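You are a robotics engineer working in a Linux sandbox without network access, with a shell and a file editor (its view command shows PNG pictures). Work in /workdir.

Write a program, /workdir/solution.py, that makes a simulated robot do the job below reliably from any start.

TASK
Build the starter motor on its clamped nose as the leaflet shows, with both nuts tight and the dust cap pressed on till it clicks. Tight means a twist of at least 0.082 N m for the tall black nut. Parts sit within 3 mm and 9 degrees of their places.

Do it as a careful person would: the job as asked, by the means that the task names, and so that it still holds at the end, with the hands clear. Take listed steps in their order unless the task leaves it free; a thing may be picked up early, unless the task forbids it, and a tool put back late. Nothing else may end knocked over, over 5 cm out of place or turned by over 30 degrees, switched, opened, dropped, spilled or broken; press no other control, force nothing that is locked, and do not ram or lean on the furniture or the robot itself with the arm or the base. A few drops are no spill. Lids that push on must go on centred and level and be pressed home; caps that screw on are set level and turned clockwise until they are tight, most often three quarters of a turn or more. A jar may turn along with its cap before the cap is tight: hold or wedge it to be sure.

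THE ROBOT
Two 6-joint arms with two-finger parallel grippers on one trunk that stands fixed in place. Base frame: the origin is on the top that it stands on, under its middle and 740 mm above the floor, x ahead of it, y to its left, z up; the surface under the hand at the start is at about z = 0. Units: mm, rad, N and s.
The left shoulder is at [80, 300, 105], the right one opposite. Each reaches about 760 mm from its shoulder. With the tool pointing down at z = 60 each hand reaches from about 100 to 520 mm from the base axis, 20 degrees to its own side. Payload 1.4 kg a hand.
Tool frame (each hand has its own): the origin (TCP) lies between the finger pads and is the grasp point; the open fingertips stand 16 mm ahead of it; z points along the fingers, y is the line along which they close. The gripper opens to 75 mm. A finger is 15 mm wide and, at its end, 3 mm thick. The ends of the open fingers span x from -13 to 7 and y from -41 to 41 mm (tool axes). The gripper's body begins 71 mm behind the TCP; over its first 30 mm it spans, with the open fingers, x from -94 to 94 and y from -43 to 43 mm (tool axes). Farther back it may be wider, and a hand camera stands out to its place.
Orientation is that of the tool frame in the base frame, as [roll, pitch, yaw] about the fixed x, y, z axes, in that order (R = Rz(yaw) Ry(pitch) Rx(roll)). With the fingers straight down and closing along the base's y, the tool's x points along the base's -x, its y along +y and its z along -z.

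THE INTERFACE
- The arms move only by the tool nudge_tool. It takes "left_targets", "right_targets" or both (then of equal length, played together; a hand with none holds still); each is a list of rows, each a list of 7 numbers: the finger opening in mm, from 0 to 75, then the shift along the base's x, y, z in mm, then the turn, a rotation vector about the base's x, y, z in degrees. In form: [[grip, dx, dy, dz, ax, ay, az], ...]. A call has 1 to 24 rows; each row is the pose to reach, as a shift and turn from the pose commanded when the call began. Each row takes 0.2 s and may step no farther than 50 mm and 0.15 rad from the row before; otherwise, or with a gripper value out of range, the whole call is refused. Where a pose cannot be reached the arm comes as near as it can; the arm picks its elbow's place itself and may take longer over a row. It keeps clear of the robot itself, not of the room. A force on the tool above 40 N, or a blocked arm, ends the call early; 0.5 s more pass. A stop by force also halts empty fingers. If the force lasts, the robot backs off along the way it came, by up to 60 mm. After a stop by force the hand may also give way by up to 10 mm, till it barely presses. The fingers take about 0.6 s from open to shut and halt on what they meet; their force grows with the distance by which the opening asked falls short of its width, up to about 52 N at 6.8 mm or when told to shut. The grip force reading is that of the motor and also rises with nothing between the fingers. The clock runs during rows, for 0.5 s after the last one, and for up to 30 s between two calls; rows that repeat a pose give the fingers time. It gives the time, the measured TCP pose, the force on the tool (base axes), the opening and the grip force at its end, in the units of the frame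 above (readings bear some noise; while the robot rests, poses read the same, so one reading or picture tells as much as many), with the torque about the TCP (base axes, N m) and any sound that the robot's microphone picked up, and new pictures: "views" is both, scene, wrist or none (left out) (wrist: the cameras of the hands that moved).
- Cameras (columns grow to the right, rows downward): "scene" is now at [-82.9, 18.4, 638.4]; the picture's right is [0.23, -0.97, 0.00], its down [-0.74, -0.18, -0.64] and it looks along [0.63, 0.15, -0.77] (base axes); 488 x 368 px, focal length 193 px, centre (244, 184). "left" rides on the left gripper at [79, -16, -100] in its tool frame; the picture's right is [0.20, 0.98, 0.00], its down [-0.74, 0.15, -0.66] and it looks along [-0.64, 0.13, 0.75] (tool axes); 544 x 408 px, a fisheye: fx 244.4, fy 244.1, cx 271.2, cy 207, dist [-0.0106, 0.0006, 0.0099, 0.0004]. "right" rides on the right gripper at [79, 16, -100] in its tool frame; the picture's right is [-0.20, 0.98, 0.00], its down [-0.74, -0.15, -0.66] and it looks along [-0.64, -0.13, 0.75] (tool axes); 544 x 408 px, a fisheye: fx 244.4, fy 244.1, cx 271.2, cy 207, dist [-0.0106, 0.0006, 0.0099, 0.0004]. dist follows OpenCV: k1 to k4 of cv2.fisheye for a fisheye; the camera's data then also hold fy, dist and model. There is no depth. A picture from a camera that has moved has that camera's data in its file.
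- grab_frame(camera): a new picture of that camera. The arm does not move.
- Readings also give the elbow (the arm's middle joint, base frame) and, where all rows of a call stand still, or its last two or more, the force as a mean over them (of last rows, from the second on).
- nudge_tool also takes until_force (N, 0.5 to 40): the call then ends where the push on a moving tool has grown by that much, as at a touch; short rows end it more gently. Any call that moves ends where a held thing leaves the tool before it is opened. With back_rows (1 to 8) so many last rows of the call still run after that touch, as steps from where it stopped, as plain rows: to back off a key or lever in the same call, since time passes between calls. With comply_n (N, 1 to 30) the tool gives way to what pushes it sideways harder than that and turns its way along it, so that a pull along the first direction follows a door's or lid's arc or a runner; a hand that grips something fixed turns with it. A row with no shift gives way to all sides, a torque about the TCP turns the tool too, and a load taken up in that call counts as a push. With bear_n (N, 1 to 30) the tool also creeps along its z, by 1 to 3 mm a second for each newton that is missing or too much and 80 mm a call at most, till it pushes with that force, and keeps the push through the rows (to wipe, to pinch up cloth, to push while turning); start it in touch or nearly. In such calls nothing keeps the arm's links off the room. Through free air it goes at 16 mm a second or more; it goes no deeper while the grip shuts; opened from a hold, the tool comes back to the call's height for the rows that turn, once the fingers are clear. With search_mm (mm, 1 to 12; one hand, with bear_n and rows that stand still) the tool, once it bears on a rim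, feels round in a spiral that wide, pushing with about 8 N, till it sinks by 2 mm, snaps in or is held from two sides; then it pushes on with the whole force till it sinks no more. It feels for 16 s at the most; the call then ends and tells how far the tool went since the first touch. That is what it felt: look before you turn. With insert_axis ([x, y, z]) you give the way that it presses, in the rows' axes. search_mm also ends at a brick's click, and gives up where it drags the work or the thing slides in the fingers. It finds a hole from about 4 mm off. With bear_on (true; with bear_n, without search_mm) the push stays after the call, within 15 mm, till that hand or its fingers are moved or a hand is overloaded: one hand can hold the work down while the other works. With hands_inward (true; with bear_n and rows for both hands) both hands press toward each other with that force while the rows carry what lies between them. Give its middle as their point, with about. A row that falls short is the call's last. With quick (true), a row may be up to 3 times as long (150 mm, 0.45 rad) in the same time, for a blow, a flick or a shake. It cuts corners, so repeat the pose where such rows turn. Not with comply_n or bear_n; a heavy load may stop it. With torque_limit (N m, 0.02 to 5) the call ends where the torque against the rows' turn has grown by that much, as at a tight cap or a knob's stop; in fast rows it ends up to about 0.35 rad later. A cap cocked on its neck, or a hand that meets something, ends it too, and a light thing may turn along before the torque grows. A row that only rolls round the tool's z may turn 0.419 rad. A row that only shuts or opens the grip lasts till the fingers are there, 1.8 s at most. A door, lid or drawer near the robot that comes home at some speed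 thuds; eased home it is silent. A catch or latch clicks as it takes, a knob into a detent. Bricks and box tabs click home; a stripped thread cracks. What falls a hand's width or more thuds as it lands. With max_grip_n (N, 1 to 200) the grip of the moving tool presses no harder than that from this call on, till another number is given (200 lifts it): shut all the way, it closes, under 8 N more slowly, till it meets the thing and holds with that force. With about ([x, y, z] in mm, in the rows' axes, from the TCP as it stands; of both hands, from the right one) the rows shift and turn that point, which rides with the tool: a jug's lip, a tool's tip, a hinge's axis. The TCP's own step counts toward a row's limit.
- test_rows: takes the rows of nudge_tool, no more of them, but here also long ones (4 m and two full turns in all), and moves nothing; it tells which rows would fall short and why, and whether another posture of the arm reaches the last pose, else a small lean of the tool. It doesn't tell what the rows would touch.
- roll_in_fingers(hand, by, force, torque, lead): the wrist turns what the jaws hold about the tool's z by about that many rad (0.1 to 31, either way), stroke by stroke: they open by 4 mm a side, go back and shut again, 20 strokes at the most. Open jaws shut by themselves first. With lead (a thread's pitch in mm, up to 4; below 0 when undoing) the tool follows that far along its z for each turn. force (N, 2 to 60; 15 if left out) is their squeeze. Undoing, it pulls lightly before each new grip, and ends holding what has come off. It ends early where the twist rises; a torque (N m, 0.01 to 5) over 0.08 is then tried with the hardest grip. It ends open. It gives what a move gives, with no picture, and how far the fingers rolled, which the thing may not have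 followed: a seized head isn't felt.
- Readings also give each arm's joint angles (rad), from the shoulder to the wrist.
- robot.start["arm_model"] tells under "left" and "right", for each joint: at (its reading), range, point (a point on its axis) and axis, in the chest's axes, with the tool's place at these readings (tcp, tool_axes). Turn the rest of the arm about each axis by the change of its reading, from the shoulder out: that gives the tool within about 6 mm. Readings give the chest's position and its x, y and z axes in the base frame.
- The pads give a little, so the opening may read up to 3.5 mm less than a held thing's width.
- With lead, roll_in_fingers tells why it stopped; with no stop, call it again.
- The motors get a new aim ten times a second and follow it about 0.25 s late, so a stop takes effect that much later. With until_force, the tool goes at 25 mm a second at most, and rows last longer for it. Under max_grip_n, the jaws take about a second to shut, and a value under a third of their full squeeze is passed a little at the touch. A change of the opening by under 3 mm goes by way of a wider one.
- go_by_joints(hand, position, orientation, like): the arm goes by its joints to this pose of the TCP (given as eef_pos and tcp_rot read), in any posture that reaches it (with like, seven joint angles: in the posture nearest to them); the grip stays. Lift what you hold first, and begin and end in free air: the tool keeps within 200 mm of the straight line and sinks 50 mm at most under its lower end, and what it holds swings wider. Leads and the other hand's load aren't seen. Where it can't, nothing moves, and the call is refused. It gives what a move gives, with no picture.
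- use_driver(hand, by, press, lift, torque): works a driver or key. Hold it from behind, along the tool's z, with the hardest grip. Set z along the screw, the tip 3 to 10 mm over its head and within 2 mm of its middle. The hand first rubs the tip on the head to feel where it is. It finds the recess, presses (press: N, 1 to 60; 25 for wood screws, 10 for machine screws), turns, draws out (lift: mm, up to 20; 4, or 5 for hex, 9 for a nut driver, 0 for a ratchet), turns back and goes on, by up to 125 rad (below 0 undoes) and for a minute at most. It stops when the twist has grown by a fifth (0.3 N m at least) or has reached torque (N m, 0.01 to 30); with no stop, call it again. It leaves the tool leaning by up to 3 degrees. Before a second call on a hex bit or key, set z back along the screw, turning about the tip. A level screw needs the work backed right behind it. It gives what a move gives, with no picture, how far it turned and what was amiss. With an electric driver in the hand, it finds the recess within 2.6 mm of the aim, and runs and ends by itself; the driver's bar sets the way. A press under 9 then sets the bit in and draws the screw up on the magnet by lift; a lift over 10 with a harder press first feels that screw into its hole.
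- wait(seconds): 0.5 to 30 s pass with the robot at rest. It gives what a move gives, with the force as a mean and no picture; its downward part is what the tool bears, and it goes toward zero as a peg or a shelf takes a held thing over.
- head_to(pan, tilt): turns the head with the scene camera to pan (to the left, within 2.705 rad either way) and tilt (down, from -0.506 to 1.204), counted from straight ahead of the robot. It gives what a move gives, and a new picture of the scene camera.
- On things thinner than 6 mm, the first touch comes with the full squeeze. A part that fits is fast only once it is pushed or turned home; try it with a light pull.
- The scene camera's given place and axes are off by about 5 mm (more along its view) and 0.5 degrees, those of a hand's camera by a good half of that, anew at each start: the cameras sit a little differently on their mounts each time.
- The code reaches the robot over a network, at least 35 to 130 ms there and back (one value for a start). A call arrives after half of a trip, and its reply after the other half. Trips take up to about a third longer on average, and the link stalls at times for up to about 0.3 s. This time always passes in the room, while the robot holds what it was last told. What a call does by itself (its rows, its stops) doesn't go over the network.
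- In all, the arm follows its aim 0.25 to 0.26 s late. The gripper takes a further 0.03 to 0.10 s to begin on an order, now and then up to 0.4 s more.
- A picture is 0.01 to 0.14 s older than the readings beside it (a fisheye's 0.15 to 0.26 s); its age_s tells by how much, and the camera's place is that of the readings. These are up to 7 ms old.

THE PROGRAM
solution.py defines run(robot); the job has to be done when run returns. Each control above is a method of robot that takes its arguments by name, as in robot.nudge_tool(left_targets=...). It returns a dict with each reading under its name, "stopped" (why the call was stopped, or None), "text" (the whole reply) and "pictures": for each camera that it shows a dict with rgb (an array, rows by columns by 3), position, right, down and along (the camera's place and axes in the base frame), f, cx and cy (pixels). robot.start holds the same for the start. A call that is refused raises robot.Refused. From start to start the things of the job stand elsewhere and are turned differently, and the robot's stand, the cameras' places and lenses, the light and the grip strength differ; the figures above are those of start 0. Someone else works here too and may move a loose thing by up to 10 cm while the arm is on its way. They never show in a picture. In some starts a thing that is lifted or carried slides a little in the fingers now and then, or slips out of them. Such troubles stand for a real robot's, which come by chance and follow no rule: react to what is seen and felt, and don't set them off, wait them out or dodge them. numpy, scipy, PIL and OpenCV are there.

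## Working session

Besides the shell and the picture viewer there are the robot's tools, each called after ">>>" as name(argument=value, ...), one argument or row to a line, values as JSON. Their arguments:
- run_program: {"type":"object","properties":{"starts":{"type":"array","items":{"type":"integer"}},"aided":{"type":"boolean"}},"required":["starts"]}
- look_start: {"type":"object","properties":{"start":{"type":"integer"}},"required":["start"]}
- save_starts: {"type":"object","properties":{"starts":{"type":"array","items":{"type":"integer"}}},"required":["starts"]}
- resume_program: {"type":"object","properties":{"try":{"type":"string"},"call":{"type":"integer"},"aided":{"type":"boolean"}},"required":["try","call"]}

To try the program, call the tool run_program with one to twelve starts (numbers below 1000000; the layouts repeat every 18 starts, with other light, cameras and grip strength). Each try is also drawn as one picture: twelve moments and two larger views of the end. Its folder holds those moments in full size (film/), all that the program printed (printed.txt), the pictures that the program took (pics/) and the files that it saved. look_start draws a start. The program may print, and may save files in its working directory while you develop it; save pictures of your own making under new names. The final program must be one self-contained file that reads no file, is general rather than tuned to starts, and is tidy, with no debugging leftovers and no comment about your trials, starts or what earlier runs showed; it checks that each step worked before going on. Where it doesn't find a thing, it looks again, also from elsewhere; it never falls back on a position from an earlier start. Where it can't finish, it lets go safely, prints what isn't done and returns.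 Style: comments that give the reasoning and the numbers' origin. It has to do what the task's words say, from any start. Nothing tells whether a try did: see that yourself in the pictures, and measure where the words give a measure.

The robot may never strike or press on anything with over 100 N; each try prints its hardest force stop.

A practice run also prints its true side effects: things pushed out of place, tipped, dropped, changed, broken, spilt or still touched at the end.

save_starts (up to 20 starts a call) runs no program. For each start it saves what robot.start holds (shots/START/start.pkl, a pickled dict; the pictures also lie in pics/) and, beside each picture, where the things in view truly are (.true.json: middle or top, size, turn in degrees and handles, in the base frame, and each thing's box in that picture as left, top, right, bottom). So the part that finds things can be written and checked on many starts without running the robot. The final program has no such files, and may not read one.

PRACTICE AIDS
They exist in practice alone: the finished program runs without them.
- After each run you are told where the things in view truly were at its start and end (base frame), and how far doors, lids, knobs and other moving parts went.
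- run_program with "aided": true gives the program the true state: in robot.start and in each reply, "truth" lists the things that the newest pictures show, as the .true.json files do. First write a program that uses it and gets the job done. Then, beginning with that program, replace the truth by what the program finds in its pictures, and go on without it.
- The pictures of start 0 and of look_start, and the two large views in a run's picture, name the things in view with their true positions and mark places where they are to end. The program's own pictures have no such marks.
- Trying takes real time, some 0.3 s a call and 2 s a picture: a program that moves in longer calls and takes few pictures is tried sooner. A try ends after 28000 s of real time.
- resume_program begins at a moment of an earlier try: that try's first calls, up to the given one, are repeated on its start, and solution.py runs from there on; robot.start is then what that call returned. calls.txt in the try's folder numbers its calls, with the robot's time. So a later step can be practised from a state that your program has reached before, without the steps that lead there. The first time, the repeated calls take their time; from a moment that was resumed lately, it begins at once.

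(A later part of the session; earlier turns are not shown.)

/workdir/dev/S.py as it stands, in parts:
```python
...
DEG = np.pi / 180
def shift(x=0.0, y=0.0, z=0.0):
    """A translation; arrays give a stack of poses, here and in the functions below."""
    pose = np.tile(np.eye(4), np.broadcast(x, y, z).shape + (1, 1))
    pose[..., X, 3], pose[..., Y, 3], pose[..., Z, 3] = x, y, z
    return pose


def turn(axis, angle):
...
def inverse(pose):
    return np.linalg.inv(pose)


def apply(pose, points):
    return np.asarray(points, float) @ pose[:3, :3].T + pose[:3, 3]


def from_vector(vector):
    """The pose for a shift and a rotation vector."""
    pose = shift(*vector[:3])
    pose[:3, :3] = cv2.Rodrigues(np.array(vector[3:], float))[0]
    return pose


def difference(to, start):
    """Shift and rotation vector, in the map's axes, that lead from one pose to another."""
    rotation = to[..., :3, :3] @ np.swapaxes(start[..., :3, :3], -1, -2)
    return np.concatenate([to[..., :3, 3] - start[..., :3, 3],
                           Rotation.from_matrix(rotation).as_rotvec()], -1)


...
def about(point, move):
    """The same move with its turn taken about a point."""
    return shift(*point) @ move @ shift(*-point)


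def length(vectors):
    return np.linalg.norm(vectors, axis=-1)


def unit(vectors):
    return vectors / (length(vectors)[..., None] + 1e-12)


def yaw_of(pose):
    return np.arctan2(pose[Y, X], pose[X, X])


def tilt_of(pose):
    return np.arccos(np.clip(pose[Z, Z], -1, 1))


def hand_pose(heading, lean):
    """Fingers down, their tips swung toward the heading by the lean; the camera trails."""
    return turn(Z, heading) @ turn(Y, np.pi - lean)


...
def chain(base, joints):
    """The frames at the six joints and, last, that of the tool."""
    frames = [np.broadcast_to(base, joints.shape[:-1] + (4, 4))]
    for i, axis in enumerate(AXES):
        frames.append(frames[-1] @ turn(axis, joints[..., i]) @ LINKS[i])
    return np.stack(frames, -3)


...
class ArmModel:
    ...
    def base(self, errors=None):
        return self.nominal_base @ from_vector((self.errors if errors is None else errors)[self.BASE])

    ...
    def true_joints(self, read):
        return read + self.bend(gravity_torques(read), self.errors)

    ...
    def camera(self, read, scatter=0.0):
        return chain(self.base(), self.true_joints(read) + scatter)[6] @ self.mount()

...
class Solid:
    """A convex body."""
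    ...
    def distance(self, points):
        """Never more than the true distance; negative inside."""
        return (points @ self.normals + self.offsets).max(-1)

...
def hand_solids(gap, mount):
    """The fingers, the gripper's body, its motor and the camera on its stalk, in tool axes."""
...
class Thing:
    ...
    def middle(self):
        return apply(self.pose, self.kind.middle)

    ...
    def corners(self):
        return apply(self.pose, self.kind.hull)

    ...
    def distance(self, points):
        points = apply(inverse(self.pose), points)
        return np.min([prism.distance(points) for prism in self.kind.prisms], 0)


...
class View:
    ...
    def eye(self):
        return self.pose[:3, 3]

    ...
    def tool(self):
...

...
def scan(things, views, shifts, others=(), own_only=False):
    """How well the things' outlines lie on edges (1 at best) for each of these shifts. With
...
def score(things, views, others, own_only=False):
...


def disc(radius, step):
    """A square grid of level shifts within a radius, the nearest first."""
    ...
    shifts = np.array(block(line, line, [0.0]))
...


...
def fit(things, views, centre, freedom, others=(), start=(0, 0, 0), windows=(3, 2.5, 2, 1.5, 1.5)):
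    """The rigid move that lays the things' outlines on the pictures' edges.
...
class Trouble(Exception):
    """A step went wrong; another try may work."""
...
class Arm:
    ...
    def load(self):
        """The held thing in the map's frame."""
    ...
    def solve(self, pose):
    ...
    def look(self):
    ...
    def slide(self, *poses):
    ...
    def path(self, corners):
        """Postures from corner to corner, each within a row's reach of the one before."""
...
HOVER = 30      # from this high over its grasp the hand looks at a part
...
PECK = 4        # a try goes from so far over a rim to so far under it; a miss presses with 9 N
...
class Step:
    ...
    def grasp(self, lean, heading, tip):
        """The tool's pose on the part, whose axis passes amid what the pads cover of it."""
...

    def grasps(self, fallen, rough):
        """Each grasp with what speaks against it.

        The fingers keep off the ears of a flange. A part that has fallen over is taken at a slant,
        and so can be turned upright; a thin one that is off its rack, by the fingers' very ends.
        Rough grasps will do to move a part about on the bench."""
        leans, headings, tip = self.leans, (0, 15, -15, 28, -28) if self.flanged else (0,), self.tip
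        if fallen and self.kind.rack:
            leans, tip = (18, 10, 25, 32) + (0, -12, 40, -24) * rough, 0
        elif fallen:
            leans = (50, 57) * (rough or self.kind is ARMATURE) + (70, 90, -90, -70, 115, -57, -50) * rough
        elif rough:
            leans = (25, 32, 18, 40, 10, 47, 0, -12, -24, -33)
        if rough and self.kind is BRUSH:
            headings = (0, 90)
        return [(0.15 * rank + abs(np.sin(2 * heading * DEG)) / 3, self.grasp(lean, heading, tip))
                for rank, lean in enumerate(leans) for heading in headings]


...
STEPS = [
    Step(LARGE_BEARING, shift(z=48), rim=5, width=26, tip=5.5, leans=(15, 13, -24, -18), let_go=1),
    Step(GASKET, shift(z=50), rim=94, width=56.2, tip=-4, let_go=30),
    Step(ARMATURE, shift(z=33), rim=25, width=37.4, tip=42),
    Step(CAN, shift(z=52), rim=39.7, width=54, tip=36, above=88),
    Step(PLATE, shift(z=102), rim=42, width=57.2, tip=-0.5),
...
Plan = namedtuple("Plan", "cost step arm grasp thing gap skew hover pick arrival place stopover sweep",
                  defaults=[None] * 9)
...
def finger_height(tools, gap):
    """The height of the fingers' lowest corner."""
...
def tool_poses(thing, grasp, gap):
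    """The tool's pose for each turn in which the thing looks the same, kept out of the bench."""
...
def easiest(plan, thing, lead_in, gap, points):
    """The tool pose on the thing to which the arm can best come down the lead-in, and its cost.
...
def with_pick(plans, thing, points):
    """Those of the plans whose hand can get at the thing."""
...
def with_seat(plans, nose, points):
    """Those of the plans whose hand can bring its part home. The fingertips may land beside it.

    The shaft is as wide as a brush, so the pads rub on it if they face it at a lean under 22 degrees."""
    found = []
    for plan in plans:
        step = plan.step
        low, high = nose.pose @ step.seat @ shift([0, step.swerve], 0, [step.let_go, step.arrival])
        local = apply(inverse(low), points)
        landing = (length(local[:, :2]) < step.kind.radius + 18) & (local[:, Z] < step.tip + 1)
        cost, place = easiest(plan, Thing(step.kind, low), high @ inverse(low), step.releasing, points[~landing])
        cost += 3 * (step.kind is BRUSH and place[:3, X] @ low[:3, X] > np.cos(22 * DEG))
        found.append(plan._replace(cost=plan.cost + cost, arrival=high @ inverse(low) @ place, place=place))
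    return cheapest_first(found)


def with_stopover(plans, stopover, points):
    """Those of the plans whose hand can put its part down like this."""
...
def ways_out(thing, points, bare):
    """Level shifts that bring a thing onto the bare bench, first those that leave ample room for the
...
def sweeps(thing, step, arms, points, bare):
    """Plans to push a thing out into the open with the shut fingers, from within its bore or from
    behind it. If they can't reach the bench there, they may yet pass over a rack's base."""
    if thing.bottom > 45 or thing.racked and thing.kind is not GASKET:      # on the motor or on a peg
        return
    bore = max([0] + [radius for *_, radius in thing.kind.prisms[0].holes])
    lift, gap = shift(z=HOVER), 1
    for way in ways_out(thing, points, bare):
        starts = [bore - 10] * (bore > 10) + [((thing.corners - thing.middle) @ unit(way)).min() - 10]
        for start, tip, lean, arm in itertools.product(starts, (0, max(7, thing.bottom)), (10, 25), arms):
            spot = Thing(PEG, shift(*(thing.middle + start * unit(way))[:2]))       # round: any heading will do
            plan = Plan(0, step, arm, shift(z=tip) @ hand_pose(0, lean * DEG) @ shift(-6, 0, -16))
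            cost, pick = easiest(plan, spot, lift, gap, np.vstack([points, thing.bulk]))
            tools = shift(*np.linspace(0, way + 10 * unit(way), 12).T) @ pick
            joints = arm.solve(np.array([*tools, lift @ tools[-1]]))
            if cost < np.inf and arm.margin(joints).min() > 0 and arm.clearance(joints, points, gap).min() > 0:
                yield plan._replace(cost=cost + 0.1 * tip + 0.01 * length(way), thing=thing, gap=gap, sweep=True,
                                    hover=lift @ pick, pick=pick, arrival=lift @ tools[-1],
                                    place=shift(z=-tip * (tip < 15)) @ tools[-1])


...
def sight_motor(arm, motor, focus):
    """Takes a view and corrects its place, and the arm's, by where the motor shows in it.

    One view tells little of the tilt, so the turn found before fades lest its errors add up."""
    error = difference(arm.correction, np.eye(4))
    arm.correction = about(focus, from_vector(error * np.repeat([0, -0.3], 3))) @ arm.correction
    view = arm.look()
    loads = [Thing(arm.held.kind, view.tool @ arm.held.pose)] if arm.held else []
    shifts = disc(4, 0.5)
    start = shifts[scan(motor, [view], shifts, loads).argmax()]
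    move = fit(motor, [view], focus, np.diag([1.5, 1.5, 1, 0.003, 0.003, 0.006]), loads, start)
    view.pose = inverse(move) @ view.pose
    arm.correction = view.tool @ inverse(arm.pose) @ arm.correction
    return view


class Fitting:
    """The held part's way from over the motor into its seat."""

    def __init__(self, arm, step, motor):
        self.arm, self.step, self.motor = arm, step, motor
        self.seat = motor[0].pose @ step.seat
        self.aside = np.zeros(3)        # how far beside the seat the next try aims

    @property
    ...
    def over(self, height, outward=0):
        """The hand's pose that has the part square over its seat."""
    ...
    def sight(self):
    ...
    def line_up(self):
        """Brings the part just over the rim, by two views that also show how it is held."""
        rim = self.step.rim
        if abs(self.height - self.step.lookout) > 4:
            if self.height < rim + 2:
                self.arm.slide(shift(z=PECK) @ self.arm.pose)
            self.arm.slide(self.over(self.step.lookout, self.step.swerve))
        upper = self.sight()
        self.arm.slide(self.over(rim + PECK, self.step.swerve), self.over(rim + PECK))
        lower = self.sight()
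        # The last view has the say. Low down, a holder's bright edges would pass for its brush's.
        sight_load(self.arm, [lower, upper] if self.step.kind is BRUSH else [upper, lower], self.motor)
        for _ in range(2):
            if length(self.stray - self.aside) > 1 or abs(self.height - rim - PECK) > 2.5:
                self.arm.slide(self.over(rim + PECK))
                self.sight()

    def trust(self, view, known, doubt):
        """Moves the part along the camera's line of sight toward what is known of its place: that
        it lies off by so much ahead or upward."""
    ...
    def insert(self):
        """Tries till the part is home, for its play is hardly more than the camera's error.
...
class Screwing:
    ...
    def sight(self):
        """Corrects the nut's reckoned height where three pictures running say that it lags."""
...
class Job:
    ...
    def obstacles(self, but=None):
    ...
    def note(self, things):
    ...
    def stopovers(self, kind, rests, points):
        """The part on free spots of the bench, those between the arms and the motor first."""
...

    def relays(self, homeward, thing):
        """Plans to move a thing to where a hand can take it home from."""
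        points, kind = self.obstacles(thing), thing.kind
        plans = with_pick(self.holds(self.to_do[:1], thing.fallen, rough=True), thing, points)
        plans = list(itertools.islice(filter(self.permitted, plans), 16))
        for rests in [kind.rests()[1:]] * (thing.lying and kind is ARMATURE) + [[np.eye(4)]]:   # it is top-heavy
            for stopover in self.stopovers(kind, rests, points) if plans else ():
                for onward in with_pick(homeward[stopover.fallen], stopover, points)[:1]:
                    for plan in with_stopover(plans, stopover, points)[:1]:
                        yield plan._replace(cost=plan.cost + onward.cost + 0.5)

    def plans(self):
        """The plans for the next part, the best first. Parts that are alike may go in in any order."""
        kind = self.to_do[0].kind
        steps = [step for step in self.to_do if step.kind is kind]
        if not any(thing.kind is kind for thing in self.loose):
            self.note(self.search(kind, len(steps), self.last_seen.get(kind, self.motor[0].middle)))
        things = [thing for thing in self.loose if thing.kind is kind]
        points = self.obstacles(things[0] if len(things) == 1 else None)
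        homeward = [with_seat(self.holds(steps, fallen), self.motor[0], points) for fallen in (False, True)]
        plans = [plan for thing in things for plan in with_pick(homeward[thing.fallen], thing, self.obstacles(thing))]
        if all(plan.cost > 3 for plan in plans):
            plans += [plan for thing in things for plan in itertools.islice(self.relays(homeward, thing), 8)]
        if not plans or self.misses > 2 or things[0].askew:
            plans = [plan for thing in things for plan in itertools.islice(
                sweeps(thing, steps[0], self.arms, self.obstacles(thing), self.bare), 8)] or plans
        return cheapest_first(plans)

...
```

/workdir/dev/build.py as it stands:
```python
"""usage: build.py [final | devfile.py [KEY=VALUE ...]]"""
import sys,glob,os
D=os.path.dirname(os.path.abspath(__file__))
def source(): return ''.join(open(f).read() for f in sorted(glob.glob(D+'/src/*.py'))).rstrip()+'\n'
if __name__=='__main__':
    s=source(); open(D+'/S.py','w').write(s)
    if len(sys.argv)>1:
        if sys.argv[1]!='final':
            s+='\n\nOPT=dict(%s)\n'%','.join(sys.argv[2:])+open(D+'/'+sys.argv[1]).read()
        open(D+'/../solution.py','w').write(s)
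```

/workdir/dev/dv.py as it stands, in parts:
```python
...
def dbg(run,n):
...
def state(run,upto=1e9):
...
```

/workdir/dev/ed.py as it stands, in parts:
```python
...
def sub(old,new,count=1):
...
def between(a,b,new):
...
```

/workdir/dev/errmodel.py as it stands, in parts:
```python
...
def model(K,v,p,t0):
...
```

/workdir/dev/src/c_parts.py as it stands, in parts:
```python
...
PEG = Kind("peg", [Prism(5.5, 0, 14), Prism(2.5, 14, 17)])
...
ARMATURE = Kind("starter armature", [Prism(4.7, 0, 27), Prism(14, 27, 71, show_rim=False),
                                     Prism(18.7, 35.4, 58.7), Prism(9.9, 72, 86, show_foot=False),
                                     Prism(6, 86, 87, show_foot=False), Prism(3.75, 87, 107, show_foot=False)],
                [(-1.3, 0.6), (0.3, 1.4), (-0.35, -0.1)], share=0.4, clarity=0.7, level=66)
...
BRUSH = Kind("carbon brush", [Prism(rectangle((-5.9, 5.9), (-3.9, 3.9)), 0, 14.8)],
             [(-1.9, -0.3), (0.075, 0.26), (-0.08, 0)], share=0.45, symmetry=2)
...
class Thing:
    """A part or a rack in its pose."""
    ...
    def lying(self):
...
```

```bash
cd /workdir/dev; export OMP_NUM_THREADS=1; cp -r src /workdir/tmp/src_ctx10; cat > e1.py <<'E'
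from ed import *
# sweeps: the heading must suit the whole way
between('''    lift, gap = shift(z=HOVER), 1
''','''            joints = arm.solve(np.array([*tools, lift''','''    lift, gap = shift(z=HOVER), 1
    near = points[length(points - thing.middle) < thing.kind.size + 45]
    for way in ways_out(thing, points, bare):
        stroke = np.linspace(0, way + 10 * unit(way), 12)
        in_the_way = np.vstack([points, thing.bulk, *(near - part for part in stroke[1::2])])
        starts = [bore - 10] * (bore > 10) + [((thing.corners - thing.middle) @ unit(way)).min() - 10]
        for start, tip, lean, arm in itertools.product(starts, (0, max(7, thing.bottom)), (10, 25), arms):
            spot = Thing(PEG, shift(*(thing.middle + start * unit(way))[:2]))       # round: any heading will do
            plan = Plan(0, step, arm, shift(z=tip) @ hand_pose(0, lean * DEG) @ shift(-6, 0, -16))
            cost, pick = easiest(plan, spot, lift, gap, in_the_way)
            tools = shift(*stroke.T) @ pick
''')
# relays
between('''    def relays(self''','''    def plans(self''','''    def relays(self, homeward, thing):
        """Plans to move a thing to where a hand can take it home from. The armature is top-heavy, so
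        it is best left lying. Any other is laid in the open only if it can't be stood up at once."""
        points, kind = self.obstacles(thing), thing.kind
        holds = self.holds(self.to_do[:1], thing.fallen, rough=True)
        plans = list(itertools.islice(filter(self.permitted, with_pick(holds, thing, points)), 16))
        ways = [([np.eye(4)], homeward[bool(kind.rack)], 0.5)]
        if thing.lying and kind is ARMATURE:
            ways.insert(0, (kind.rests()[1:], homeward[True], 0.5))
        elif thing.lying:
            ways.append((kind.rests(True)[1:], [hold for hold in holds if hold.cost < 0.2], 4))
        for rests, next_holds, toll in ways if plans else ():
            for stopover in self.stopovers(kind, rests, points):
                for plan in with_stopover(plans, stopover, points)[:1]:
                    for onward in with_pick(next_holds, stopover, points)[:1]:
                        yield plan._replace(cost=plan.cost + onward.cost + toll)

''')
# brush against the shaft
sub('''    def grasps(self, fallen, rough):''','''    def shaft_room(self, grasp):
        """How far from the shaft's axis the pads stay when they hold a brush so. The shaft is as wide
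        as a brush: it passes between the fingers only above the pads, and touches those at 2 mm."""
        pad_ends = apply(grasp, [[6.3, 0, -3], [-19, 0, -3]])
        return length(self.seat[:2, 3]) + pad_ends[:, X].min() if self.kind is BRUSH else np.inf

    def grasps(self, fallen, rough):''')
sub('''The fingertips may land beside it.

    The shaft is as wide as a brush, so the pads rub on it if they face it at a lean under 22 degrees."""''','''The fingertips may land beside it."""''')
sub('''3 * (step.kind is BRUSH and place[:3, X] @ low[:3, X] > np.cos(22 * DEG))''','''3 * (step.shaft_room(inverse(low) @ place) < 3.3)''')
sub('''        rim = self.step.rim
        if abs(self.height - self.step.lookout) > 4:''','''        rim, name = self.step.rim, self.step.kind.name
        if self.step.shaft_room(turn(Z, self.yaw) @ inverse(self.arm.held.pose)) < 2:
            raise Trouble(f"the {name} sits too far from the fingers' middle")
        if abs(self.height - self.step.lookout) > 4:''')
sub('''                self.arm.slide(self.over(rim + PECK))
                self.sight()
''','''                self.arm.slide(self.over(rim + PECK))
                self.sight()
        if length(self.stray - self.aside) > 5 or self.height > rim + 2 * PECK:
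            raise Trouble(f"something keeps the {name} from its place")
''')
between('''    error = difference(arm.correction, np.eye(4))
''','''class Fitting''','''    error = difference(arm.correction, np.eye(4))
    arm.correction = about(focus, from_vector(error * np.repeat([0, -0.3], 3))) @ arm.correction
    view = arm.look()
    for shifts in (disc(4, 0.5), disc(12, 0.7), disc(12, 0.7)):     # a hand that pressed may have sprung back
        loads = [Thing(arm.held.kind, view.tool @ arm.held.pose)] if arm.held else []
        start = shifts[scan(motor, [view], shifts, loads).argmax()]
        move = fit(motor, [view], focus, np.diag([1.5, 1.5, 1, 0.003, 0.003, 0.006]), loads, start)
        view.pose = inverse(move) @ view.pose
        break
    arm.correction = view.tool @ inverse(arm.pose) @ arm.correction
    return view


''')
E
python e1.py; python build.py wrap.py views=1; grep -n "def fallen" -B1 -A4 src/c_parts.py; cat > t28.py <<'E'
from dv import *
st=STEPS[5]
for l in (3,10,18,25,32): print(l,'far %.1f near %.1f'%(st.shaft_room(st.grasp(l,0,9)),st.shaft_room(st.grasp(l,180,9))))
for run,n in [('052_start210',k) for k in (434,437,439,441,445,446,454,456,458,474,485,509)]+[('051_start212',587),('052_start221',549)]:
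    v,h,m=dbg(run,n); L=[h] if h else []; s0=score(m,[v],L); hp=inverse(v.tool)@h.pose if h else None; p0=v.pose
    raw=v.model.camera(v.model.true_joints(v.read)) if hasattr(v.model,'true_joints') else None
    out=[]
    for start in (p0,raw):
        v.pose=start; L=[Thing(h.kind,v.tool@hp)] if h else []; focus=apply(v.tool,[0,0,20])
        sh=disc(12,.7); s=sh[scan(m,[v],sh,L).argmax()]
        mv=fit(m,[v],focus,np.diag([1.5,1.5,1,.003,.003,.006]),L,s); v.pose=inverse(mv)@v.pose; L=[Thing(h.kind,v.tool@hp)] if h else []
        out.append('%.2f %s'%(score(m,[v],L),s))
    v.pose=p0; a=v.tool; v.pose=raw; d=difference(a,v.tool)
    print(run,n,'%.2f'%s0,d[:3],d[3:]/DEG,out)
E
python t28.py | cut -c1-200
```

```text
107-    @property
108:    def fallen(self):
109-        """Whether it lies on its side, or is neither on its rack nor up on the motor."""
110-        return self.lying or bool(self.kind.rack and not self.racked and self.bottom < 45)
111-
112-    @property
3 far 9.5 near -2.9
10 far 7.6 near -0.7
18 far 5.7 near 2.1
25 far 4.2 near 4.7
32 far 3.4 near 6.9
052_start210 434 0.34 [4.5 2.7 6.8] [-0.7 -0.6 -0.3] ['0.34 [0.0 0.0 0.0]', '0.18 [-7.0 -6.3  0.0]']
052_start210 437 0.13 [6.7 6.2 6.8] [-0.8 -0.6 -0.8] ['0.28 [-2.8 -3.5  0.0]', '0.09 [-9.1 -7.7  0.0]']
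052_start210 439 0.13 [6.7 6.2 6.8] [-0.8 -0.6 -0.8] ['0.28 [-2.8 -3.5  0.0]', '0.09 [-9.1 -7.7  0.0]']
052_start210 441 0.20 [6.8 6.0 8.3] [-1.7 -0.1 -1.0] ['0.25 [-0.7 -0.7  0.0]', '0.13 [-9.1 -7.7  0.0]']
052_start210 445 0.15 [2.8 2.3 9.0] [-1.4 -0.1 -0.9] ['0.32 [4.2 5.6 0.0]', '0.26 [-6.3 -7.7  0.0]']
052_start210 446 0.31 [ 1.0 -0.5  7.1] [-1.3 -0.5 -0.9] ['0.33 [0.7 0.7 0.0]', '0.23 [-4.9 -4.9  0.0]']
052_start210 454 0.18 [-0.1 -2.8 10.8] [-1.2 -0.6 -0.8] ['0.24 [2.8 2.8 0.0]', '0.22 [-3.5  0.0  0.0]']
052_start210 456 0.21 [-1.3 -3.7  9.0] [-1.1 -0.6 -0.3] ['0.23 [0.0 0.7 0.0]', '0.21 [-5.6 -3.5  0.0]']
052_start210 458 0.21 [-1.3 -3.7  9.0] [-1.1 -0.6 -0.3] ['0.23 [0.0 0.7 0.0]', '0.21 [-5.6 -3.5  0.0]']
052_start210 474 0.21 [ 1.2 -1.4  6.0] [-1.0 -0.6 -0.8] ['0.22 [-3.5 -5.6  0.0]', '0.16 [-4.9 -2.1  0.0]']
052_start210 485 0.18 [ 0.9 -3.4  6.3] [-1.1 -0.6 -0.5] ['0.24 [-2.8 -6.3  0.0]', '0.17 [-4.2 -1.4  0.0]']
052_start210 509 0.15 [ 1.9 -1.2  5.2] [-0.9 -0.4 -0.6] ['0.14 [0.0 0.0 0.0]', '0.10 [-3.5  0.0  0.0]']
051_start212 587 0.21 [-4.2 21.2 -0.7] [3.3 2.0 4.5] ['0.32 [-3.5  2.1  0.0]', '0.04 [-6.3 -7.7  0.0]']
052_start221 549 0.24 [ 1.2 12.8  4.9] [ 1.7 -0.4 -1.3] ['0.24 [0.0 0.0 0.0]', '0.14 [ -4.2 -11.2   0.0]']
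```

```bash
cd /workdir/dev; export OMP_NUM_THREADS=1; grep -n "LIKELY" src/e_fit.py src/f_find.py src/d_views.py | head -5 | cut -c1-200; cat > e1.py <<'E'
from ed import *
sub('''3 * (step.shaft_room(inverse(low) @ place) < 3.3)''','''1.5 * max(0, 4.2 - step.shaft_room(inverse(low) @ place))      # a brush may sit 2 mm off''')
between('''    for shifts in (disc(4, 0.5), disc(12, 0.7), disc(12, 0.7)):''','''class Fitting''','''    for shifts in (disc(4, 0.5), disc(12, 0.7)):        # a hand that pressed may have sprung far back
        loads = [Thing(arm.held.kind, view.tool @ arm.held.pose)] if arm.held else []
        start = shifts[scan(motor, [view], shifts, loads).argmax()]
        move = fit(motor, [view], focus, np.diag([1.5, 1.5, 1, 0.003, 0.003, 0.006]), loads, start)
        view.pose = inverse(move) @ view.pose
        merit = score(motor, [view], [Thing(load.kind, inverse(move) @ load.pose) for load in loads])
        if merit > 0.27:        # its true outline scores from 0.3 to 0.55
            break
    if merit < 0.2 and arm.held:
        raise Trouble("the motor doesn't look as it should")
    arm.correction = view.tool @ inverse(arm.pose) @ arm.correction
    return view


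''')
E
python e1.py; python build.py wrap.py views=1; cat > t27.py <<'E'
from dv import *
import time
run='052_start230'
J=state(run,592); J.misses=0
t=Thing(BRUSH,shift(371.5,188.6,3.9)@turn(Z,.14)@turn(X,np.pi/2)); J.note([t]); pts=J.obstacles(t)
J.permitted=lambda p:True
t0=time.time(); W=list(itertools.islice(sweeps(t,J.to_do[0],J.arms,pts,J.bare),8)); print('sweeps',[round(w.cost,1) for w in W],time.time()-t0)
for k in range(4):
    t0=time.time(); P=J.plans(); print(len(P),'%.0fs'%(time.time()-t0))
    for p in P[:1]: print('    %.1f'%p.cost,p.arm.side,p.pick[:3,3],p.pick[:3,2],p.place[:3,3],p.place[:3,2],p.sweep,p.stopover and p.stopover.lying)
    if not P[0].stopover: break
    J.loose.remove(P[0].thing); J.loose.append(P[0].stopover)
E
python t27.py | cut -c1-200
```

```text
src/f_find.py:7:LIKELY, FOUND, CERTAIN = 0.15, 0.2, 0.45
src/f_find.py:112:            if merit > max([LIKELY] + [found[other] for other in rivals]):
sweeps [np.float64(2.7), np.float64(2.1), np.float64(4.1), np.float64(2.7), np.float64(2.1), np.float64(4.1), np.float64(3.3), np.float64(2.4)] 51.17730498313904
8 3s
    5.3 left [373.7 172.9  17.1] [-0.0  0.3 -0.9] [220.7  97.6  17.1] [ 0.2  0.3 -0.9] None True
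8 5s
    5.3 right [227.2 108.8  16.0] [-0.0 -0.0 -1.0] [227.2 108.8  16.0] [ 0.0 -0.0 -1.0] None True
8 5s
    5.3 right [227.2 108.8  16.0] [ 0.0 -0.0 -1.0] [227.2 108.8  16.0] [ 0.0 -0.0 -1.0] None True
8 5s
    5.3 right [227.2 108.8  16.0] [ 0.0 -0.0 -1.0] [227.2 108.8  16.0] [ 0.0 -0.0 -1.0] None True
```

```bash
cd /workdir/dev; export OMP_NUM_THREADS=1; cat > t27.py <<'E'
from dv import *
import time
run='052_start230'
J=state(run,592); J.misses=0
pts=J.obstacles()
H=J.holds(J.to_do[:1],True,rough=True); hw=with_seat(J.holds(J.to_do[:1],False),J.motor[0],pts); print('homeward',[(round(p.cost,1),p.arm.side,round(tilt_of(p.grasp@turn(X,np.pi))/DEG)) for p in hw])
print(BRUSH.rests(True))
for r in BRUSH.rests(True)[1:]:
  for yaw in range(0,180,30):
    t=Thing(BRUSH,shift(225,105)@turn(Z,yaw*DEG)@r); Q=with_pick(H,t,pts)
    ok=[]
    for s in itertools.islice(J.stopovers(BRUSH,[np.eye(4)],pts),12):
        ok+=[(round(p.cost,1),round(tilt_of(p.grasp@turn(X,np.pi))/DEG),len(with_pick(hw,s,pts))) for p in with_stopover(Q[:16],s,pts)[:1]]
    print(yaw,len(Q),[round(tilt_of(p.grasp@turn(X,np.pi))/DEG) for p in Q],sorted(ok)[:3])
E
python t27.py | sed 's/np.float64//g' | cut -c1-260 | tail -13;  python t27.py 2>/dev/null| head -1 | sed 's/np.float64//g'
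```

```text
       [ 0.0,  0.0,  0.0,  1.0]])]
0 14 [57, 57, 70, 70, 57, 57, 50, 70, 50, 50, 70, 50, 115, 115] [((1.5), 50, 7), ((1.5), 50, 7), ((1.5), 50, 9)]
30 14 [57, 70, 90, 90, 57, 50, 50, 57, 115, 50, 115, 70, 70, 70] [((1.4), 50, 9), ((1.5), 50, 7), ((1.6), 50, 4)]
60 16 [57, 70, 90, 90, 90, 90, 70, 70, 115, 70, 57, 115, 50, 50, 57, 90] []
90 15 [70, 90, 90, 90, 90, 70, 70, 57, 115, 115, 57, 57, 50, 50, 50] [((1.8), 50, 7), ((1.8), 50, 9), ((1.9), 50, 4)]
120 5 [90, 90, 57, 50, 115] []
150 7 [70, 70, 115, 57, 50, 70, 115] []
0 14 [57, 57, 70, 70, 57, 57, 50, 70, 50, 50, 70, 50, 115, 115] [((1.5), 50, 6), ((1.6), 50, 4), ((1.6), 50, 7)]
30 14 [57, 70, 90, 90, 57, 50, 50, 57, 115, 50, 115, 70, 70, 70] [((1.5), 50, 7), ((1.5), 50, 7), ((1.5), 50, 9)]
60 15 [57, 70, 90, 90, 90, 90, 70, 70, 115, 70, 57, 115, 50, 50, 57] []
90 15 [70, 90, 90, 90, 90, 70, 70, 57, 115, 115, 57, 57, 50, 50, 50] [((1.8), 50, 9), ((1.9), 50, 7), ((1.9), 50, 7)]
120 6 [90, 90, 57, 50, 115, 70] []
150 7 [70, 70, 115, 57, 50, 70, 115] []
homeward [((2.0), 'right', 25), ((2.3), 'right', 32), ((5.1), 'right', 18)]
```

```bash
cd /workdir/dev; export OMP_NUM_THREADS=1; cat > e1.py <<'E'
from ed import *
between('''    def relays(self''','''    def plans(self''','''    def relays(self, homeward, thing):
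        """Plans to move a thing to where a hand can take it home from. The armature is top-heavy, so it
        is best left lying. What can't be stood up from where it lies is first laid where it can."""
        points, kind = self.obstacles(thing), thing.kind
        holds = self.holds(self.to_do[:1], thing.fallen, rough=True)
        picks = list(itertools.islice(filter(self.permitted, with_pick(holds, thing, points)), 16))

        def via(plans, rests, onward):
            for stopover in self.stopovers(kind, rests, points) if plans and onward else ():
                for plan in with_stopover(plans, stopover, points)[:1]:
                    for sequel in with_pick(onward, stopover, points)[:1]:
                        yield plan._replace(cost=plan.cost + sequel.cost + 0.5)

        if thing.lying and kind is ARMATURE:
            yield from via(picks, kind.rests()[1:], homeward[True])
        yield from via(picks, [np.eye(4)], homeward[bool(kind.rack)])
        if thing.lying:
            uprighting = [plan for hold in holds if hold.cost < 0.2
                          for plan in itertools.islice(via([hold], [np.eye(4)], homeward[False]), 1)]
            yield from via(picks, kind.rests(dropped=True)[1:], uprighting)

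''')
E
python e1.py; python build.py wrap.py views=1; cat > t27.py <<'E'
from dv import *
import time
run='052_start230'
J=state(run,592); J.misses=0
t=Thing(BRUSH,shift(371.5,188.6,3.9)@turn(Z,.14)@turn(X,np.pi/2)); J.note([t]); pts=J.obstacles(t)
J.permitted=lambda p:True
for k in range(4):
    t0=time.time(); P=J.plans(); print(len(P),'%.0fs'%(time.time()-t0))
    for p in P[:1]: print('    %.1f'%p.cost,p.arm.side,p.pick[:3,3],p.pick[:3,2],p.place[:3,3],p.place[:3,2],p.sweep,p.stopover and p.stopover.lying)
    if not P[0].stopover: break
    J.loose.remove(P[0].thing); J.loose.append(P[0].stopover)
E
python t27.py | cut -c1-200
```

```text
8 6s
    5.7 left [373.7 172.9  17.1] [-0.0  0.3 -0.9] [172.7  79.6  17.1] [ 0.2  0.3 -0.9] None True
8 2s
    4.1 left [183.1  97.5  16.1] [-0.3 -0.6 -0.8] [235.0 -16.4  19.5] [ 0.7 -0.4 -0.6] None False
9 0s
    2.0 right [240.6 -25.1  26.0] [ 0.2  0.4 -0.9] [292.4  54.6 131.0] [ 0.3  0.3 -0.9] None None
```

```bash
cd /workdir/dev; export OMP_NUM_THREADS=1; cat t18.py; cat > t29.py <<'E'
from dv import *
import time,sys
rng=np.random.default_rng(int(sys.argv[1]))
runs=sorted(os.path.basename(d) for d in glob.glob('/workdir/runs/05[12]*')+glob.glob('/workdir/runs/041*') if 'start210' not in d)
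while True:
    run=rng.choice(runs); ns=sorted(int(f.split('state')[1][:-4]) for f in glob.glob(f'/workdir/runs/{run}/state*.pkl'))[1:]
    n=int(rng.choice(ns)); J=state(run,n); J.misses=0; J.permitted=lambda p:True
    if not J.to_do or any(a.held for a in J.arms): continue
    kind=J.to_do[0].kind; T=[t for t in J.loose if t.kind is kind]
    if not T: continue
    o=T[0]; J.loose=[t for t in J.loose if t.kind is not kind]; pts=J.obstacles(); R=kind.rests(True)[bool(kind.rack):]
    if kind is ARMATURE: R=R[-1:]
    for _ in range(200):
        t=Thing(kind,shift(*(o.middle[:2]+rng.normal(0,35,2)))@turn(Z,rng.uniform(0,6.3))@R[rng.integers(len(R))])
        d=Solid([(*c[:2],z) for c in t.corners for z in (-5,max(40,t.corners[:,2].max()))]).distance(pts).min()
        if 0<d and (d<8 or rng.random()<.05) and length((J.bare-t.middle)[:,:2]).min()<90: break
    else: continue
    J.note([t]); seq=[]; t0=time.time()
    for k in range(4):
        P=J.plans()
        if not P: seq.append('NONE'); break
        p=P[0]; seq.append(('sweep' if p.sweep else 'home' if not p.stopover else 'lay' if p.stopover.lying else 'relay')+'%.1f'%p.cost)
        if not p.stopover: break
        J.loose.remove(p.thing); J.loose.append(p.stopover)
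    print(run,n,kind.name,t.middle.round(),'yaw%.0f'%(yaw_of(t.pose)/DEG),'L'*t.lying,'d%.0f'%d,seq,'%.0fs'%(time.time()-t0),flush=True)
    if 'NONE' in seq or len(seq)==4: pickle.dump((run,n,t.pose),open(f'/workdir/tmp/none_{run}_{n}.pkl','wb'))
E
cp S.py /workdir/tmp/S_mc.py; (nohup timeout 1500 python t29.py 1 > ../tmp/mc1.txt 2>&1 &); sleep 8; python build.py wrap.py views=1 stop=10 "resume=('052_start230',568)"; ls ../runs/052_start230 | grep -E "state(568|345)"; grep -n "stop" wrap.py | cut -c1-200
```

```text
"""plans all steps offline for each layout"""
from dv import *
import sys,time
seen={}
for d in sorted(glob.glob('/workdir/runs/0[3-9]*'))[::-1]:
    run=os.path.basename(d); k=int(run.split('start')[1])%18
    ns=sorted(int(f.split('state')[1][:-4]) for f in glob.glob(d+'/state*.pkl'))
    if run>'035' and len(ns)>1 and ns[0]==0: seen.setdefault(k,(run,ns[1]))
for k in sorted(seen)[int(sys.argv[1])::2]:
    J=state(*seen[k]); J.misses=0; J.permitted=lambda p:True; out=[]; t0=time.time()
    sv=[a.clearance(a.path(list(SURVEY*a.mirror)),J.obstacles(),75).min() for a in J.arms]
    while J.to_do:
        if J.to_do[0].kind is CAP:
            for nut in (t for t in J.motor if t.kind is NUT):
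                step=min((s for s in STEPS if s.kind is NUT),key=lambda s:length((J.motor[0].pose@s.seat-nut.pose)[:2,3]))
                out.append('sw%.0f'%max(Screwing(a,step,nut,l,J.motor,J.obstacles(nut)).swing/DEG for l in (32,25,40) for a in J.arms))
        try: P=J.plans()
        except Exception as e: out.append('ERR '+repr(e)[:30]); break
        if not P: out.append('NONE '+J.to_do[0].kind.name); break
        p=P[0]; out.append('%.1f%s'%(p.cost,'R'*bool(p.stopover)+'S'*bool(p.sweep))); J.loose.remove(p.thing)
        if p.sweep: break
        if p.stopover: J.loose.append(p.stopover)
        else: J.motor.append(Thing(p.step.kind,J.motor[0].pose@p.step.seat)); J.to_do.remove(p.step)
    print(k,seen[k][0][-3:],'surv %.0f %.0f |'%tuple(sv),*out,flush=True)
state568.pkl
60:        extra=[f'{x}:{arm.reply[x]}' for x in arm.reply if x not in ('t','text','pictures','stopped','truth','stops so far') and not x.startswith(('left_','right_','chest','head')) and 'allow a tur
117:        if i>=OPT.get('stop',99) or CUR[i]>OPT.get('most',99): raise SystemExit
120:        CUR['step']=p.step; log('   plan',STEPS.index(p.step),p.arm.side,'cost %.1f lean %.0f'%(p.cost,180-tilt_of(p.arrival)/DEG),'RELAY %s'%p.stopover.middle if p.stopover else '','SWEEP %s %s'%
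```

>>> resume_program(
  try="052_start230",
  call=568,
)

```text
start 230: the program ran to its end; ended at 825 s after 232 calls; force stops 1, the hardest at 40 N; side effects: none; picture: runs/053_start230/film.png
truly, at the start (base frame, mm): large black bearing middle [425.0, 105.0, 5.0], turned 134.0 degrees; green starter gasket middle [181.0, 295.0, 12.0], turned -97.0 degrees; starter armature middle [384.0, 13.0, 54.0], turned 1.0 degrees; black magnet can middle [414.0, 260.0, 25.0], turned -164.0 degrees; brown brush plate middle [506.0, 347.0, 5.0], turned 91.0 degrees; carbon brush middle [359.0, 166.0, 8.0], turned 20.0 degrees; carbon brush middle [345.0, -48.0, 8.0], turned -117.0 degrees; carbon brush middle [415.0, -185.0, 8.0], turned -178.0 degrees; red thrust washer middle [300.0, -76.0, 15.0], turned -97.0 degrees; alloy end cover middle [422.0, -114.0, 14.0], turned -174.0 degrees; small blue bearing middle [184.0, -5.0, 5.0], turned -7.0 degrees; steel stud washer middle [294.0, -119.0, 15.0], turned -97.0 degrees; steel stud washer middle [289.0, -163.0, 15.0], turned -97.0 degrees; tall black nut middle [380.0, -179.0, 6.0], turned -172.0 degrees; orange dust cap middle [496.0, -256.0, 7.0], turned -164.0 degrees; five-pole core middle [385.0, -376.0, 6.0], turned -76.0 degrees
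truly, at the end (base frame, mm): green starter gasket middle [298.0, 80.0, 51.0], turned -90.0 degrees; starter armature middle [298.0, 80.0, 86.0], turned 29.0 degrees; black magnet can middle [298.0, 79.0, 77.0], turned 149.0 degrees; brown brush plate middle [298.0, 80.0, 107.0], turned 90.0 degrees; carbon brush middle [286.0, 68.0, 113.0], turned -135.0 degrees; carbon brush middle [287.0, 91.0, 113.0], turned -45.0 degrees; carbon brush middle [310.0, 68.0, 113.0], turned -46.0 degrees; carbon brush middle [310.0, 91.0, 113.0], turned -135.0 degrees; red thrust washer middle [298.0, 80.0, 121.0], turned -127.0 degrees; alloy end cover middle [422.0, -114.0, 14.0], turned -174.0 degrees; small blue bearing middle [184.0, -5.0, 5.0], turned -7.0 degrees; steel stud washer middle [294.0, -119.0, 15.0], turned -97.0 degrees; steel stud washer middle [289.0, -163.0, 15.0], turned -97.0 degrees; tall black nut middle [188.0, -43.0, 6.0], turned -99.0 degrees; tall black nut middle [380.0, -179.0, 6.0], turned -172.0 degrees; orange dust cap middle [496.0, -256.0, 7.0], turned -164.0 degrees
657 fingers missed the carbon brush
```

```bash
cd /workdir/dev; python l.py 053_start230 0 780 2>/dev/null | cut -c1-170 | grep -v "BARRED\|rival" | head -50; cat ../tmp/mc1.txt | cut -c1-150 | tail -40
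```

```text
[568 0] STEP 8 carbon brush cpu 1
593 find carbon brush 7 [373 181 4]L
602 plan 6 left cost 5.7 lean 20 RELAY [177 87 3.9]
606 like [372.2 181.7 3.9] [-1 .4 .0] 5 L32 s32 p85
614 load [-1.4 1.1 -.5] [-.0 -.1 -.9] s44
[622 657] STEP 8 carbon brush cpu 11
643 plan 6 left cost 4.1 lean 50 RELAY [243 -21 7.4] skew
647 like [177.7 89.5 3.9] [.6 2.6 .0] 1 L45 s45 p96
649 l 3 d [.1 .1 -9.3] 0 g23.7 Fz16
650 l 3 d [.0 .0 -1] 0 g23.7 Fz20
651 l 3 d [.0 .0 -1] 0 g23.7 Fz22
652 l 3 d [-.1 .7 -.9] 1 g23.7 Fz24
653 l 3 d [.0 .6 -.7] 1 g23.7 Fz23
654 l 3 d [.1 .6 -4.2] 1 g23.7 Fz35
655 l 2 d [.0 .0 .0] 0 g20.4 Fz17 stopped in row 1 (left hand): the force on the tool passed its limit at 40 N (the readings are from after the stop); the commanded pose 
656 l 2 d [.0 .0 .0] 0 g24.1 Fz18
657 PRINT Trying again: the fingers missed the carbon brush
[657 684] STEP 8 carbon brush cpu 13
682 plan 6 left cost 5.6 lean 33 RELAY [225 51 3.9]
687 like [175.3 88.2 3.9] [-2.5 -1.2 .0] 2 L49 s49 p96
696 load [-.6 .9 -.1] [-.0 -.1 .9] s51
[703 727] STEP 8 carbon brush cpu 23
722 plan 6 right cost 4.3 lean 50 RELAY [225 51 7.4]
727 like [224.4 55.7 3.9] [-.6 4.8 .0] 1 L41 s41 p96
731 r 3 d [.0 .0 -1] 0 g23.7 Fz12
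732 r 3 d [.0 .0 -1] 0 g23.7 Fz13
733 r 3 d [.0 .0 -1] 0 g23.7 Fz13
734 r 3 d [-.1 .1 -4] 0 g23.7 Fz22
735 r 2 d [.0 .0 .0] 0 g10.7 Fz22
737 load [.1 1.2 .0] [.0 .2 -.2] s41
[745 773] STEP 8 carbon brush cpu 26
747 plan 6 right cost 2.2 lean 25
753 like [227.3 57.6 7.4] [2.3 6.6 .0] -0 L47 s47 p88
758 load [.0 .9 .0] [-.0 -.0 .2] s29
761 line_up m.9/41 [-5.4 -1.3 25.6]
763 line_up m2.3/41 [-1.2 -.1 9.4]
765 line_up m.9/42 [.4 .2 10.4]
767 peck m.6/43 [-1.4 -.1 .5]
769 sink m.7/44 [-.1 -.1 -.5]
772 g m1/42
772 SEAT ok s20
[772 799] STEP 9 red thrust washer cpu 28
774 plan 9 right cost .4 lean 18
780 like [301.3 -86.8 15] [-1.8 -.4 .0] 0 L32 s32 p92
051_start211 84 large black bearing [286.0  74.0  13.0] yaw81 L d2 ['lay4.6', 'relay2.7', 'home0.8'] 14s
051_start205 1092 orange dust cap [513.0  31.0  16.0] yaw120 L d6 ['lay4.7', 'relay1.7', 'home0.2'] 8s
052_start209 354 red thrust washer [314.0 -74.0   1.0] yaw30  d4 ['home0.3'] 1s
052_start221 551 steel stud washer [ 229.0 -100.0    1.0] yaw23  d2 ['home0.5'] 1s
051_start212 907 tall black nut [ 345.0 -170.0    6.0] yaw-129  d34 ['home0.4'] 1s
052_start217 190 black magnet can [386.0 282.0  27.0] yaw74 L d38 ['relay1.2', 'home0.1'] 6s
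041_start169 111 green starter gasket [180.0 277.0   1.0] yaw-50  d7 ['home2.7'] 0s
051_start203 601 steel stud washer [ 237.0 -114.0    1.0] yaw-7  d3 ['home0.5'] 1s
051_start215 743 steel stud washer [ 364.0 -285.0    1.0] yaw-137  d4 ['home0.5'] 0s
051_start202 294 carbon brush [370.0 -82.0   6.0] yaw-21 L d28 ['lay5.3', 'lay5.0', 'lay5.0', 'lay5.0'] 21s
051_start215 665 small blue bearing [ 228.0 -240.0   11.0] yaw-100 L d16 ['lay3.6', 'relay2.2', 'home0.1'] 18s
051_start207 425 carbon brush [ 519.0 -144.0    6.0] yaw156 L d3 ['NONE'] 23s
052_start225 271 brown brush plate [236.0 -18.0   4.0] yaw-79  d6 ['home0.2'] 0s
051_start206 139 starter armature [394.0 171.0  19.0] yaw-33 L d7 ['lay2.5', 'home0.8'] 1s
051_start200 593 tall black nut [ 337.0 -197.0    6.0] yaw-135  d53 ['home0.5'] 0s
051_start207 111 green starter gasket [102.0 202.0   1.0] yaw-161  d3 ['home1.1'] 0s
052_start229 214 brown brush plate [459.0 -31.0   4.0] yaw-155  d7 ['home0.7'] 0s
041_start177 342 carbon brush [514.0  47.0   7.0] yaw36  d8 ['relay6.0', 'home1.6'] 2s
051_start215 743 steel stud washer [ 383.0 -230.0    1.0] yaw-60  d0 ['home0.2'] 0s
052_start209 427 small blue bearing [ 405.0 -205.0   11.0] yaw54 L d6 ['lay3.8', 'relay1.9', 'home0.1'] 9s
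052_start225 628 tall black nut [ 263.0 -255.0    7.0] yaw161 L d79 ['relay3.8', 'home0.4'] 5s
051_start215 612 alloy end cover [175.0  43.0  13.0] yaw72  d49 ['home0.1'] 0s
051_start201 234 brown brush plate [412.0 297.0   4.0] yaw56  d47 ['home0.4'] 0s
052_start229 84 large black bearing [289.0  75.0   5.0] yaw126  d0 ['home2.3'] 1s
051_start212 1315 orange dust cap [ 444.0 -333.0    7.0] yaw85  d8 ['home0.2'] 0s
041_start172 466 alloy end cover [ 176.0 -231.0   13.0] yaw-80  d67 ['home0.8'] 0s
052_start229 566 steel stud washer [ 229.0 -174.0    1.0] yaw-17  d5 ['home0.3'] 1s
041_start172 548 steel stud washer [ 444.0 -150.0    1.0] yaw-158  d1 ['home0.3'] 1s
051_start206 113 green starter gasket [228.0 520.0   1.0] yaw-57  d3 ['home1.2'] 0s
041_start177 202 brown brush plate [423.0 243.0   4.0] yaw158  d7 ['relay2.2', 'home0.2'] 3s
041_start177 612 tall black nut [ 454.0 -140.0    7.0] yaw66 L d53 ['lay4.7', 'relay2.6', 'home0.4'] 5s
051_start205 111 green starter gasket [289.0 261.0   1.0] yaw-110  d3 ['home2.1'] 1s
051_start207 462 carbon brush [210.0  67.0   7.0] yaw78  d27 ['home1.7'] 0s
052_start209 270 carbon brush [ 291.0 -352.0    6.0] yaw-149 L d7 ['lay4.5', 'relay3.1', 'home1.2'] 6s
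041_start173 390 alloy end cover [ 257.0 -136.0   13.0] yaw174  d8 ['home0.3'] 0s
041_start173 420 small blue bearing [ 348.0 -143.0    4.0] yaw11  d6 ['home0.2'] 0s
051_start207 618 steel stud washer [ 381.0 -179.0    1.0] yaw-36  d4 ['home0.6'] 0s
052_start209 675 tall black nut [ 601.0 -204.0    6.0] yaw-96  d2 ['NONE'] 3s
051_start215 84 large black bearing [150.0 -55.0  13.0] yaw128 L d6 ['relay3.3', 'home0.8'] 7s
052_start229 214 brown brush plate [486.0  57.0   4.0] yaw-132  d1 ['relay3.3', 'home0.2'] 3s
```

```bash
cd /workdir/dev; export OMP_NUM_THREADS=1; cat > t27.py <<'E'
from dv import *
J=state('052_start230',592); arm=J.arms[1]; st=STEPS[5]; pts=np.array([[900,0,0.]])
for lean in (47,50,52,54,57,60):
    g=st.grasp(lean,0,9) if lean>=50 else None
    if g is None: continue
    up=Thing(BRUSH,shift(300,-100)@turn(Z,.7)); tool=tool_poses(up,g,24)[0]; q=arm.solve(tool); fr=chain(arm.model.base(),q)
    so=hand_solids(24,arm.model.nominal_mount)
    print(lean,'place: body %.0f motor %.0f cam %.0f wrist %.0f'%(*[apply(tool,s.corners)[:,2].min() for s in so[2:]],apply(fr[4],[-66,0,0])[2]),fr[2:5,2,3],'tip %.1f'%finger_height(tool,24),end=' | ')
    ly=Thing(BRUSH,shift(300,-100)@turn(Z,.7)@BRUSH.rests(True)[1]); T=tool_poses(ly,g,24); tool=T[T[:,2,2].argmin()]
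    print('pick: finger %.1f body %.1f'%tuple(apply(tool,s.corners[4:] if i==0 else s.corners)[:,2].min() for i,s in enumerate(so[1:3])),'tip %.1f'%finger_height(tool,24))
E
python t27.py; cat > e1.py <<'E'
from ed import *
sub('''with_pick(holds, thing, points)), 16))''','''with_pick(holds, thing, points)), 32))''')
E
python e1.py;  python build.py wrap.py views=1 stop=9 "resume=('052_start210',345)"; python l.py 053_start230 647 657 -a | cut -c1-150;  python l.py 053_start230 727 745 -a | cut -c1-150
```

```text
50 place: body 56 motor 85 cam 12 wrist 211 [356.1 207.7 160.2] tip 4.6 | pick: finger 7.2 body 7.0 tip 0.0
52 place: body 54 motor 82 cam 7 wrist 208 [355.1 201.8 156.3] tip 4.6 | pick: finger 10.9 body 11.2 tip 0.0
54 place: body 52 motor 80 cam 1 wrist 206 [354.3 195.7 152.3] tip 4.6 | pick: finger 14.6 body 15.4 tip 0.0
57 place: body 48 motor 76 cam -7 wrist 201 [353.7 186.1 145.9] tip 4.6 | pick: finger 20.1 body 21.7 tip 0.0
60 place: body 44 motor 71 cam -15 wrist 196 [354.0 176.1 139.1] tip 4.6 | pick: finger 25.6 body 27.9 tip 0.0
647 rival 28
647 rival 29
647 rival 45
647 like [177.7 89.5 3.9] [.6 2.6 .0] 1 L45 s45 p96
648 l 4 d [.7 .5 -21.7] 1 g23.7 Fz2
649 l 3 d [.1 .1 -9.3] 0 g23.7 Fz16
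650 l 3 d [.0 .0 -1] 0 g23.7 Fz20
651 l 3 d [.0 .0 -1] 0 g23.7 Fz22
652 l 3 d [-.1 .7 -.9] 1 g23.7 Fz24
653 l 3 d [.0 .6 -.7] 1 g23.7 Fz23
654 l 3 d [.1 .6 -4.2] 1 g23.7 Fz35
655 l 2 d [.0 .0 .0] 0 g20.4 Fz17 stopped in row 1 (left hand): the force on the tool passed its limit at 40 N (the readings are from after the stop);
656 l 2 d [.0 .0 .0] 0 g24.1 Fz18
657 l 5 d [1.9 -1 29.3] 0 g24.4 Fz-3
657 PRINT Trying again: the fingers missed the carbon brush
[657 684] STEP 8 carbon brush cpu 13
727 rival 23
727 rival 33
727 rival 41
727 like [224.4 55.7 3.9] [-.6 4.8 .0] 1 L41 s41 p96
728 r 4 d [-.7 6.6 -18.1] 1 g23.7 Fz2
729 r 3 d [-.4 -.1 -10.1] 0 g23.7 Fz8
730 r 3 d [.0 .0 -1] 0 g23.7 Fz9
731 r 3 d [.0 .0 -1] 0 g23.7 Fz12
732 r 3 d [.0 .0 -1] 0 g23.7 Fz13
733 r 3 d [.0 .0 -1] 0 g23.7 Fz13
734 r 3 d [-.1 .1 -4] 0 g23.7 Fz22
735 r 2 d [.0 .0 .0] 0 g10.7 Fz22
736 r 6 d [.8 -.9 36.7] 0 g10.7 Fz-3
737 load [.1 1.2 .0] [.0 .2 -.2] s41
740 r 25 d [10.4 -8.2 7.6] 120 g10.7 Fz1
742 r 5 d [1.7 -6.5 -24.7] 1 g10.7 Fz2
743 r 4 d [.4 .6 -7.7] 0 g10.7 Fz4
744 r 2 d [.0 .0 .0] 0 g23.7 Fz-0
745 r 5 d [.3 -.7 31.3] 0 g23.7 Fz-2
[745 773] STEP 8 carbon brush cpu 26
```

>>> resume_program(
  try="052_start210",
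  call=345,
)

```text
start 210: the program ran to its end; ended at 504 s after 99 calls; force stops 0; side effects: none; picture: runs/054_start210/film.png
truly, at the start (base frame, mm): large black bearing middle [190.0, 186.0, 5.0], turned 159.0 degrees; green starter gasket middle [279.0, 355.0, 12.0], turned -98.0 degrees; starter armature middle [261.0, 215.0, 54.0], turned 158.0 degrees; black magnet can middle [435.0, 392.0, 25.0], turned 75.0 degrees; brown brush plate middle [167.0, 280.0, 5.0], turned 102.0 degrees; carbon brush middle [398.0, -153.0, 8.0], turned 174.0 degrees; carbon brush middle [497.0, 13.0, 8.0], turned -23.0 degrees; carbon brush middle [436.0, -26.0, 8.0], turned -136.0 degrees; carbon brush middle [460.0, -110.0, 8.0], turned 143.0 degrees; red thrust washer middle [376.0, 17.0, 15.0], turned -118.0 degrees; alloy end cover middle [470.0, 136.0, 14.0], turned -34.0 degrees; small blue bearing middle [309.0, -214.0, 5.0], turned 54.0 degrees; steel stud washer middle [355.0, -22.0, 15.0], turned -118.0 degrees; steel stud washer middle [335.0, -61.0, 15.0], turned -118.0 degrees; tall black nut middle [249.0, 145.0, 6.0], turned 133.0 degrees; tall black nut middle [481.0, -48.0, 6.0], turned -32.0 degrees
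truly, at the end (base frame, mm): green starter gasket middle [348.0, 130.0, 51.0], turned 90.0 degrees; starter armature middle [348.0, 130.0, 86.0], turned 113.0 degrees; black magnet can middle [348.0, 131.0, 77.0], turned 1.0 degrees; brown brush plate middle [349.0, 130.0, 107.0], turned 90.0 degrees; carbon brush middle [336.0, 142.0, 113.0], turned 135.0 degrees; carbon brush middle [360.0, 142.0, 113.0], turned 45.0 degrees; carbon brush middle [337.0, 118.0, 113.0], turned -134.0 degrees; carbon brush middle [361.0, 118.0, 113.0], turned 135.0 degrees; red thrust washer middle [376.0, 17.0, 15.0], turned -118.0 degrees; alloy end cover middle [470.0, 136.0, 14.0], turned -34.0 degrees; small blue bearing middle [309.0, -214.0, 5.0], turned 54.0 degrees; steel stud washer middle [355.0, -22.0, 15.0], turned -118.0 degrees; tall black nut middle [249.0, 145.0, 6.0], turned 133.0 degrees; tall black nut middle [481.0, -48.0, 6.0], turned -32.0 degrees; orange dust cap middle [175.0, -89.0, 7.0], turned -12.0 degrees; armature holder middle [378.0, 285.0, 16.0], turned -90.0 degrees
```

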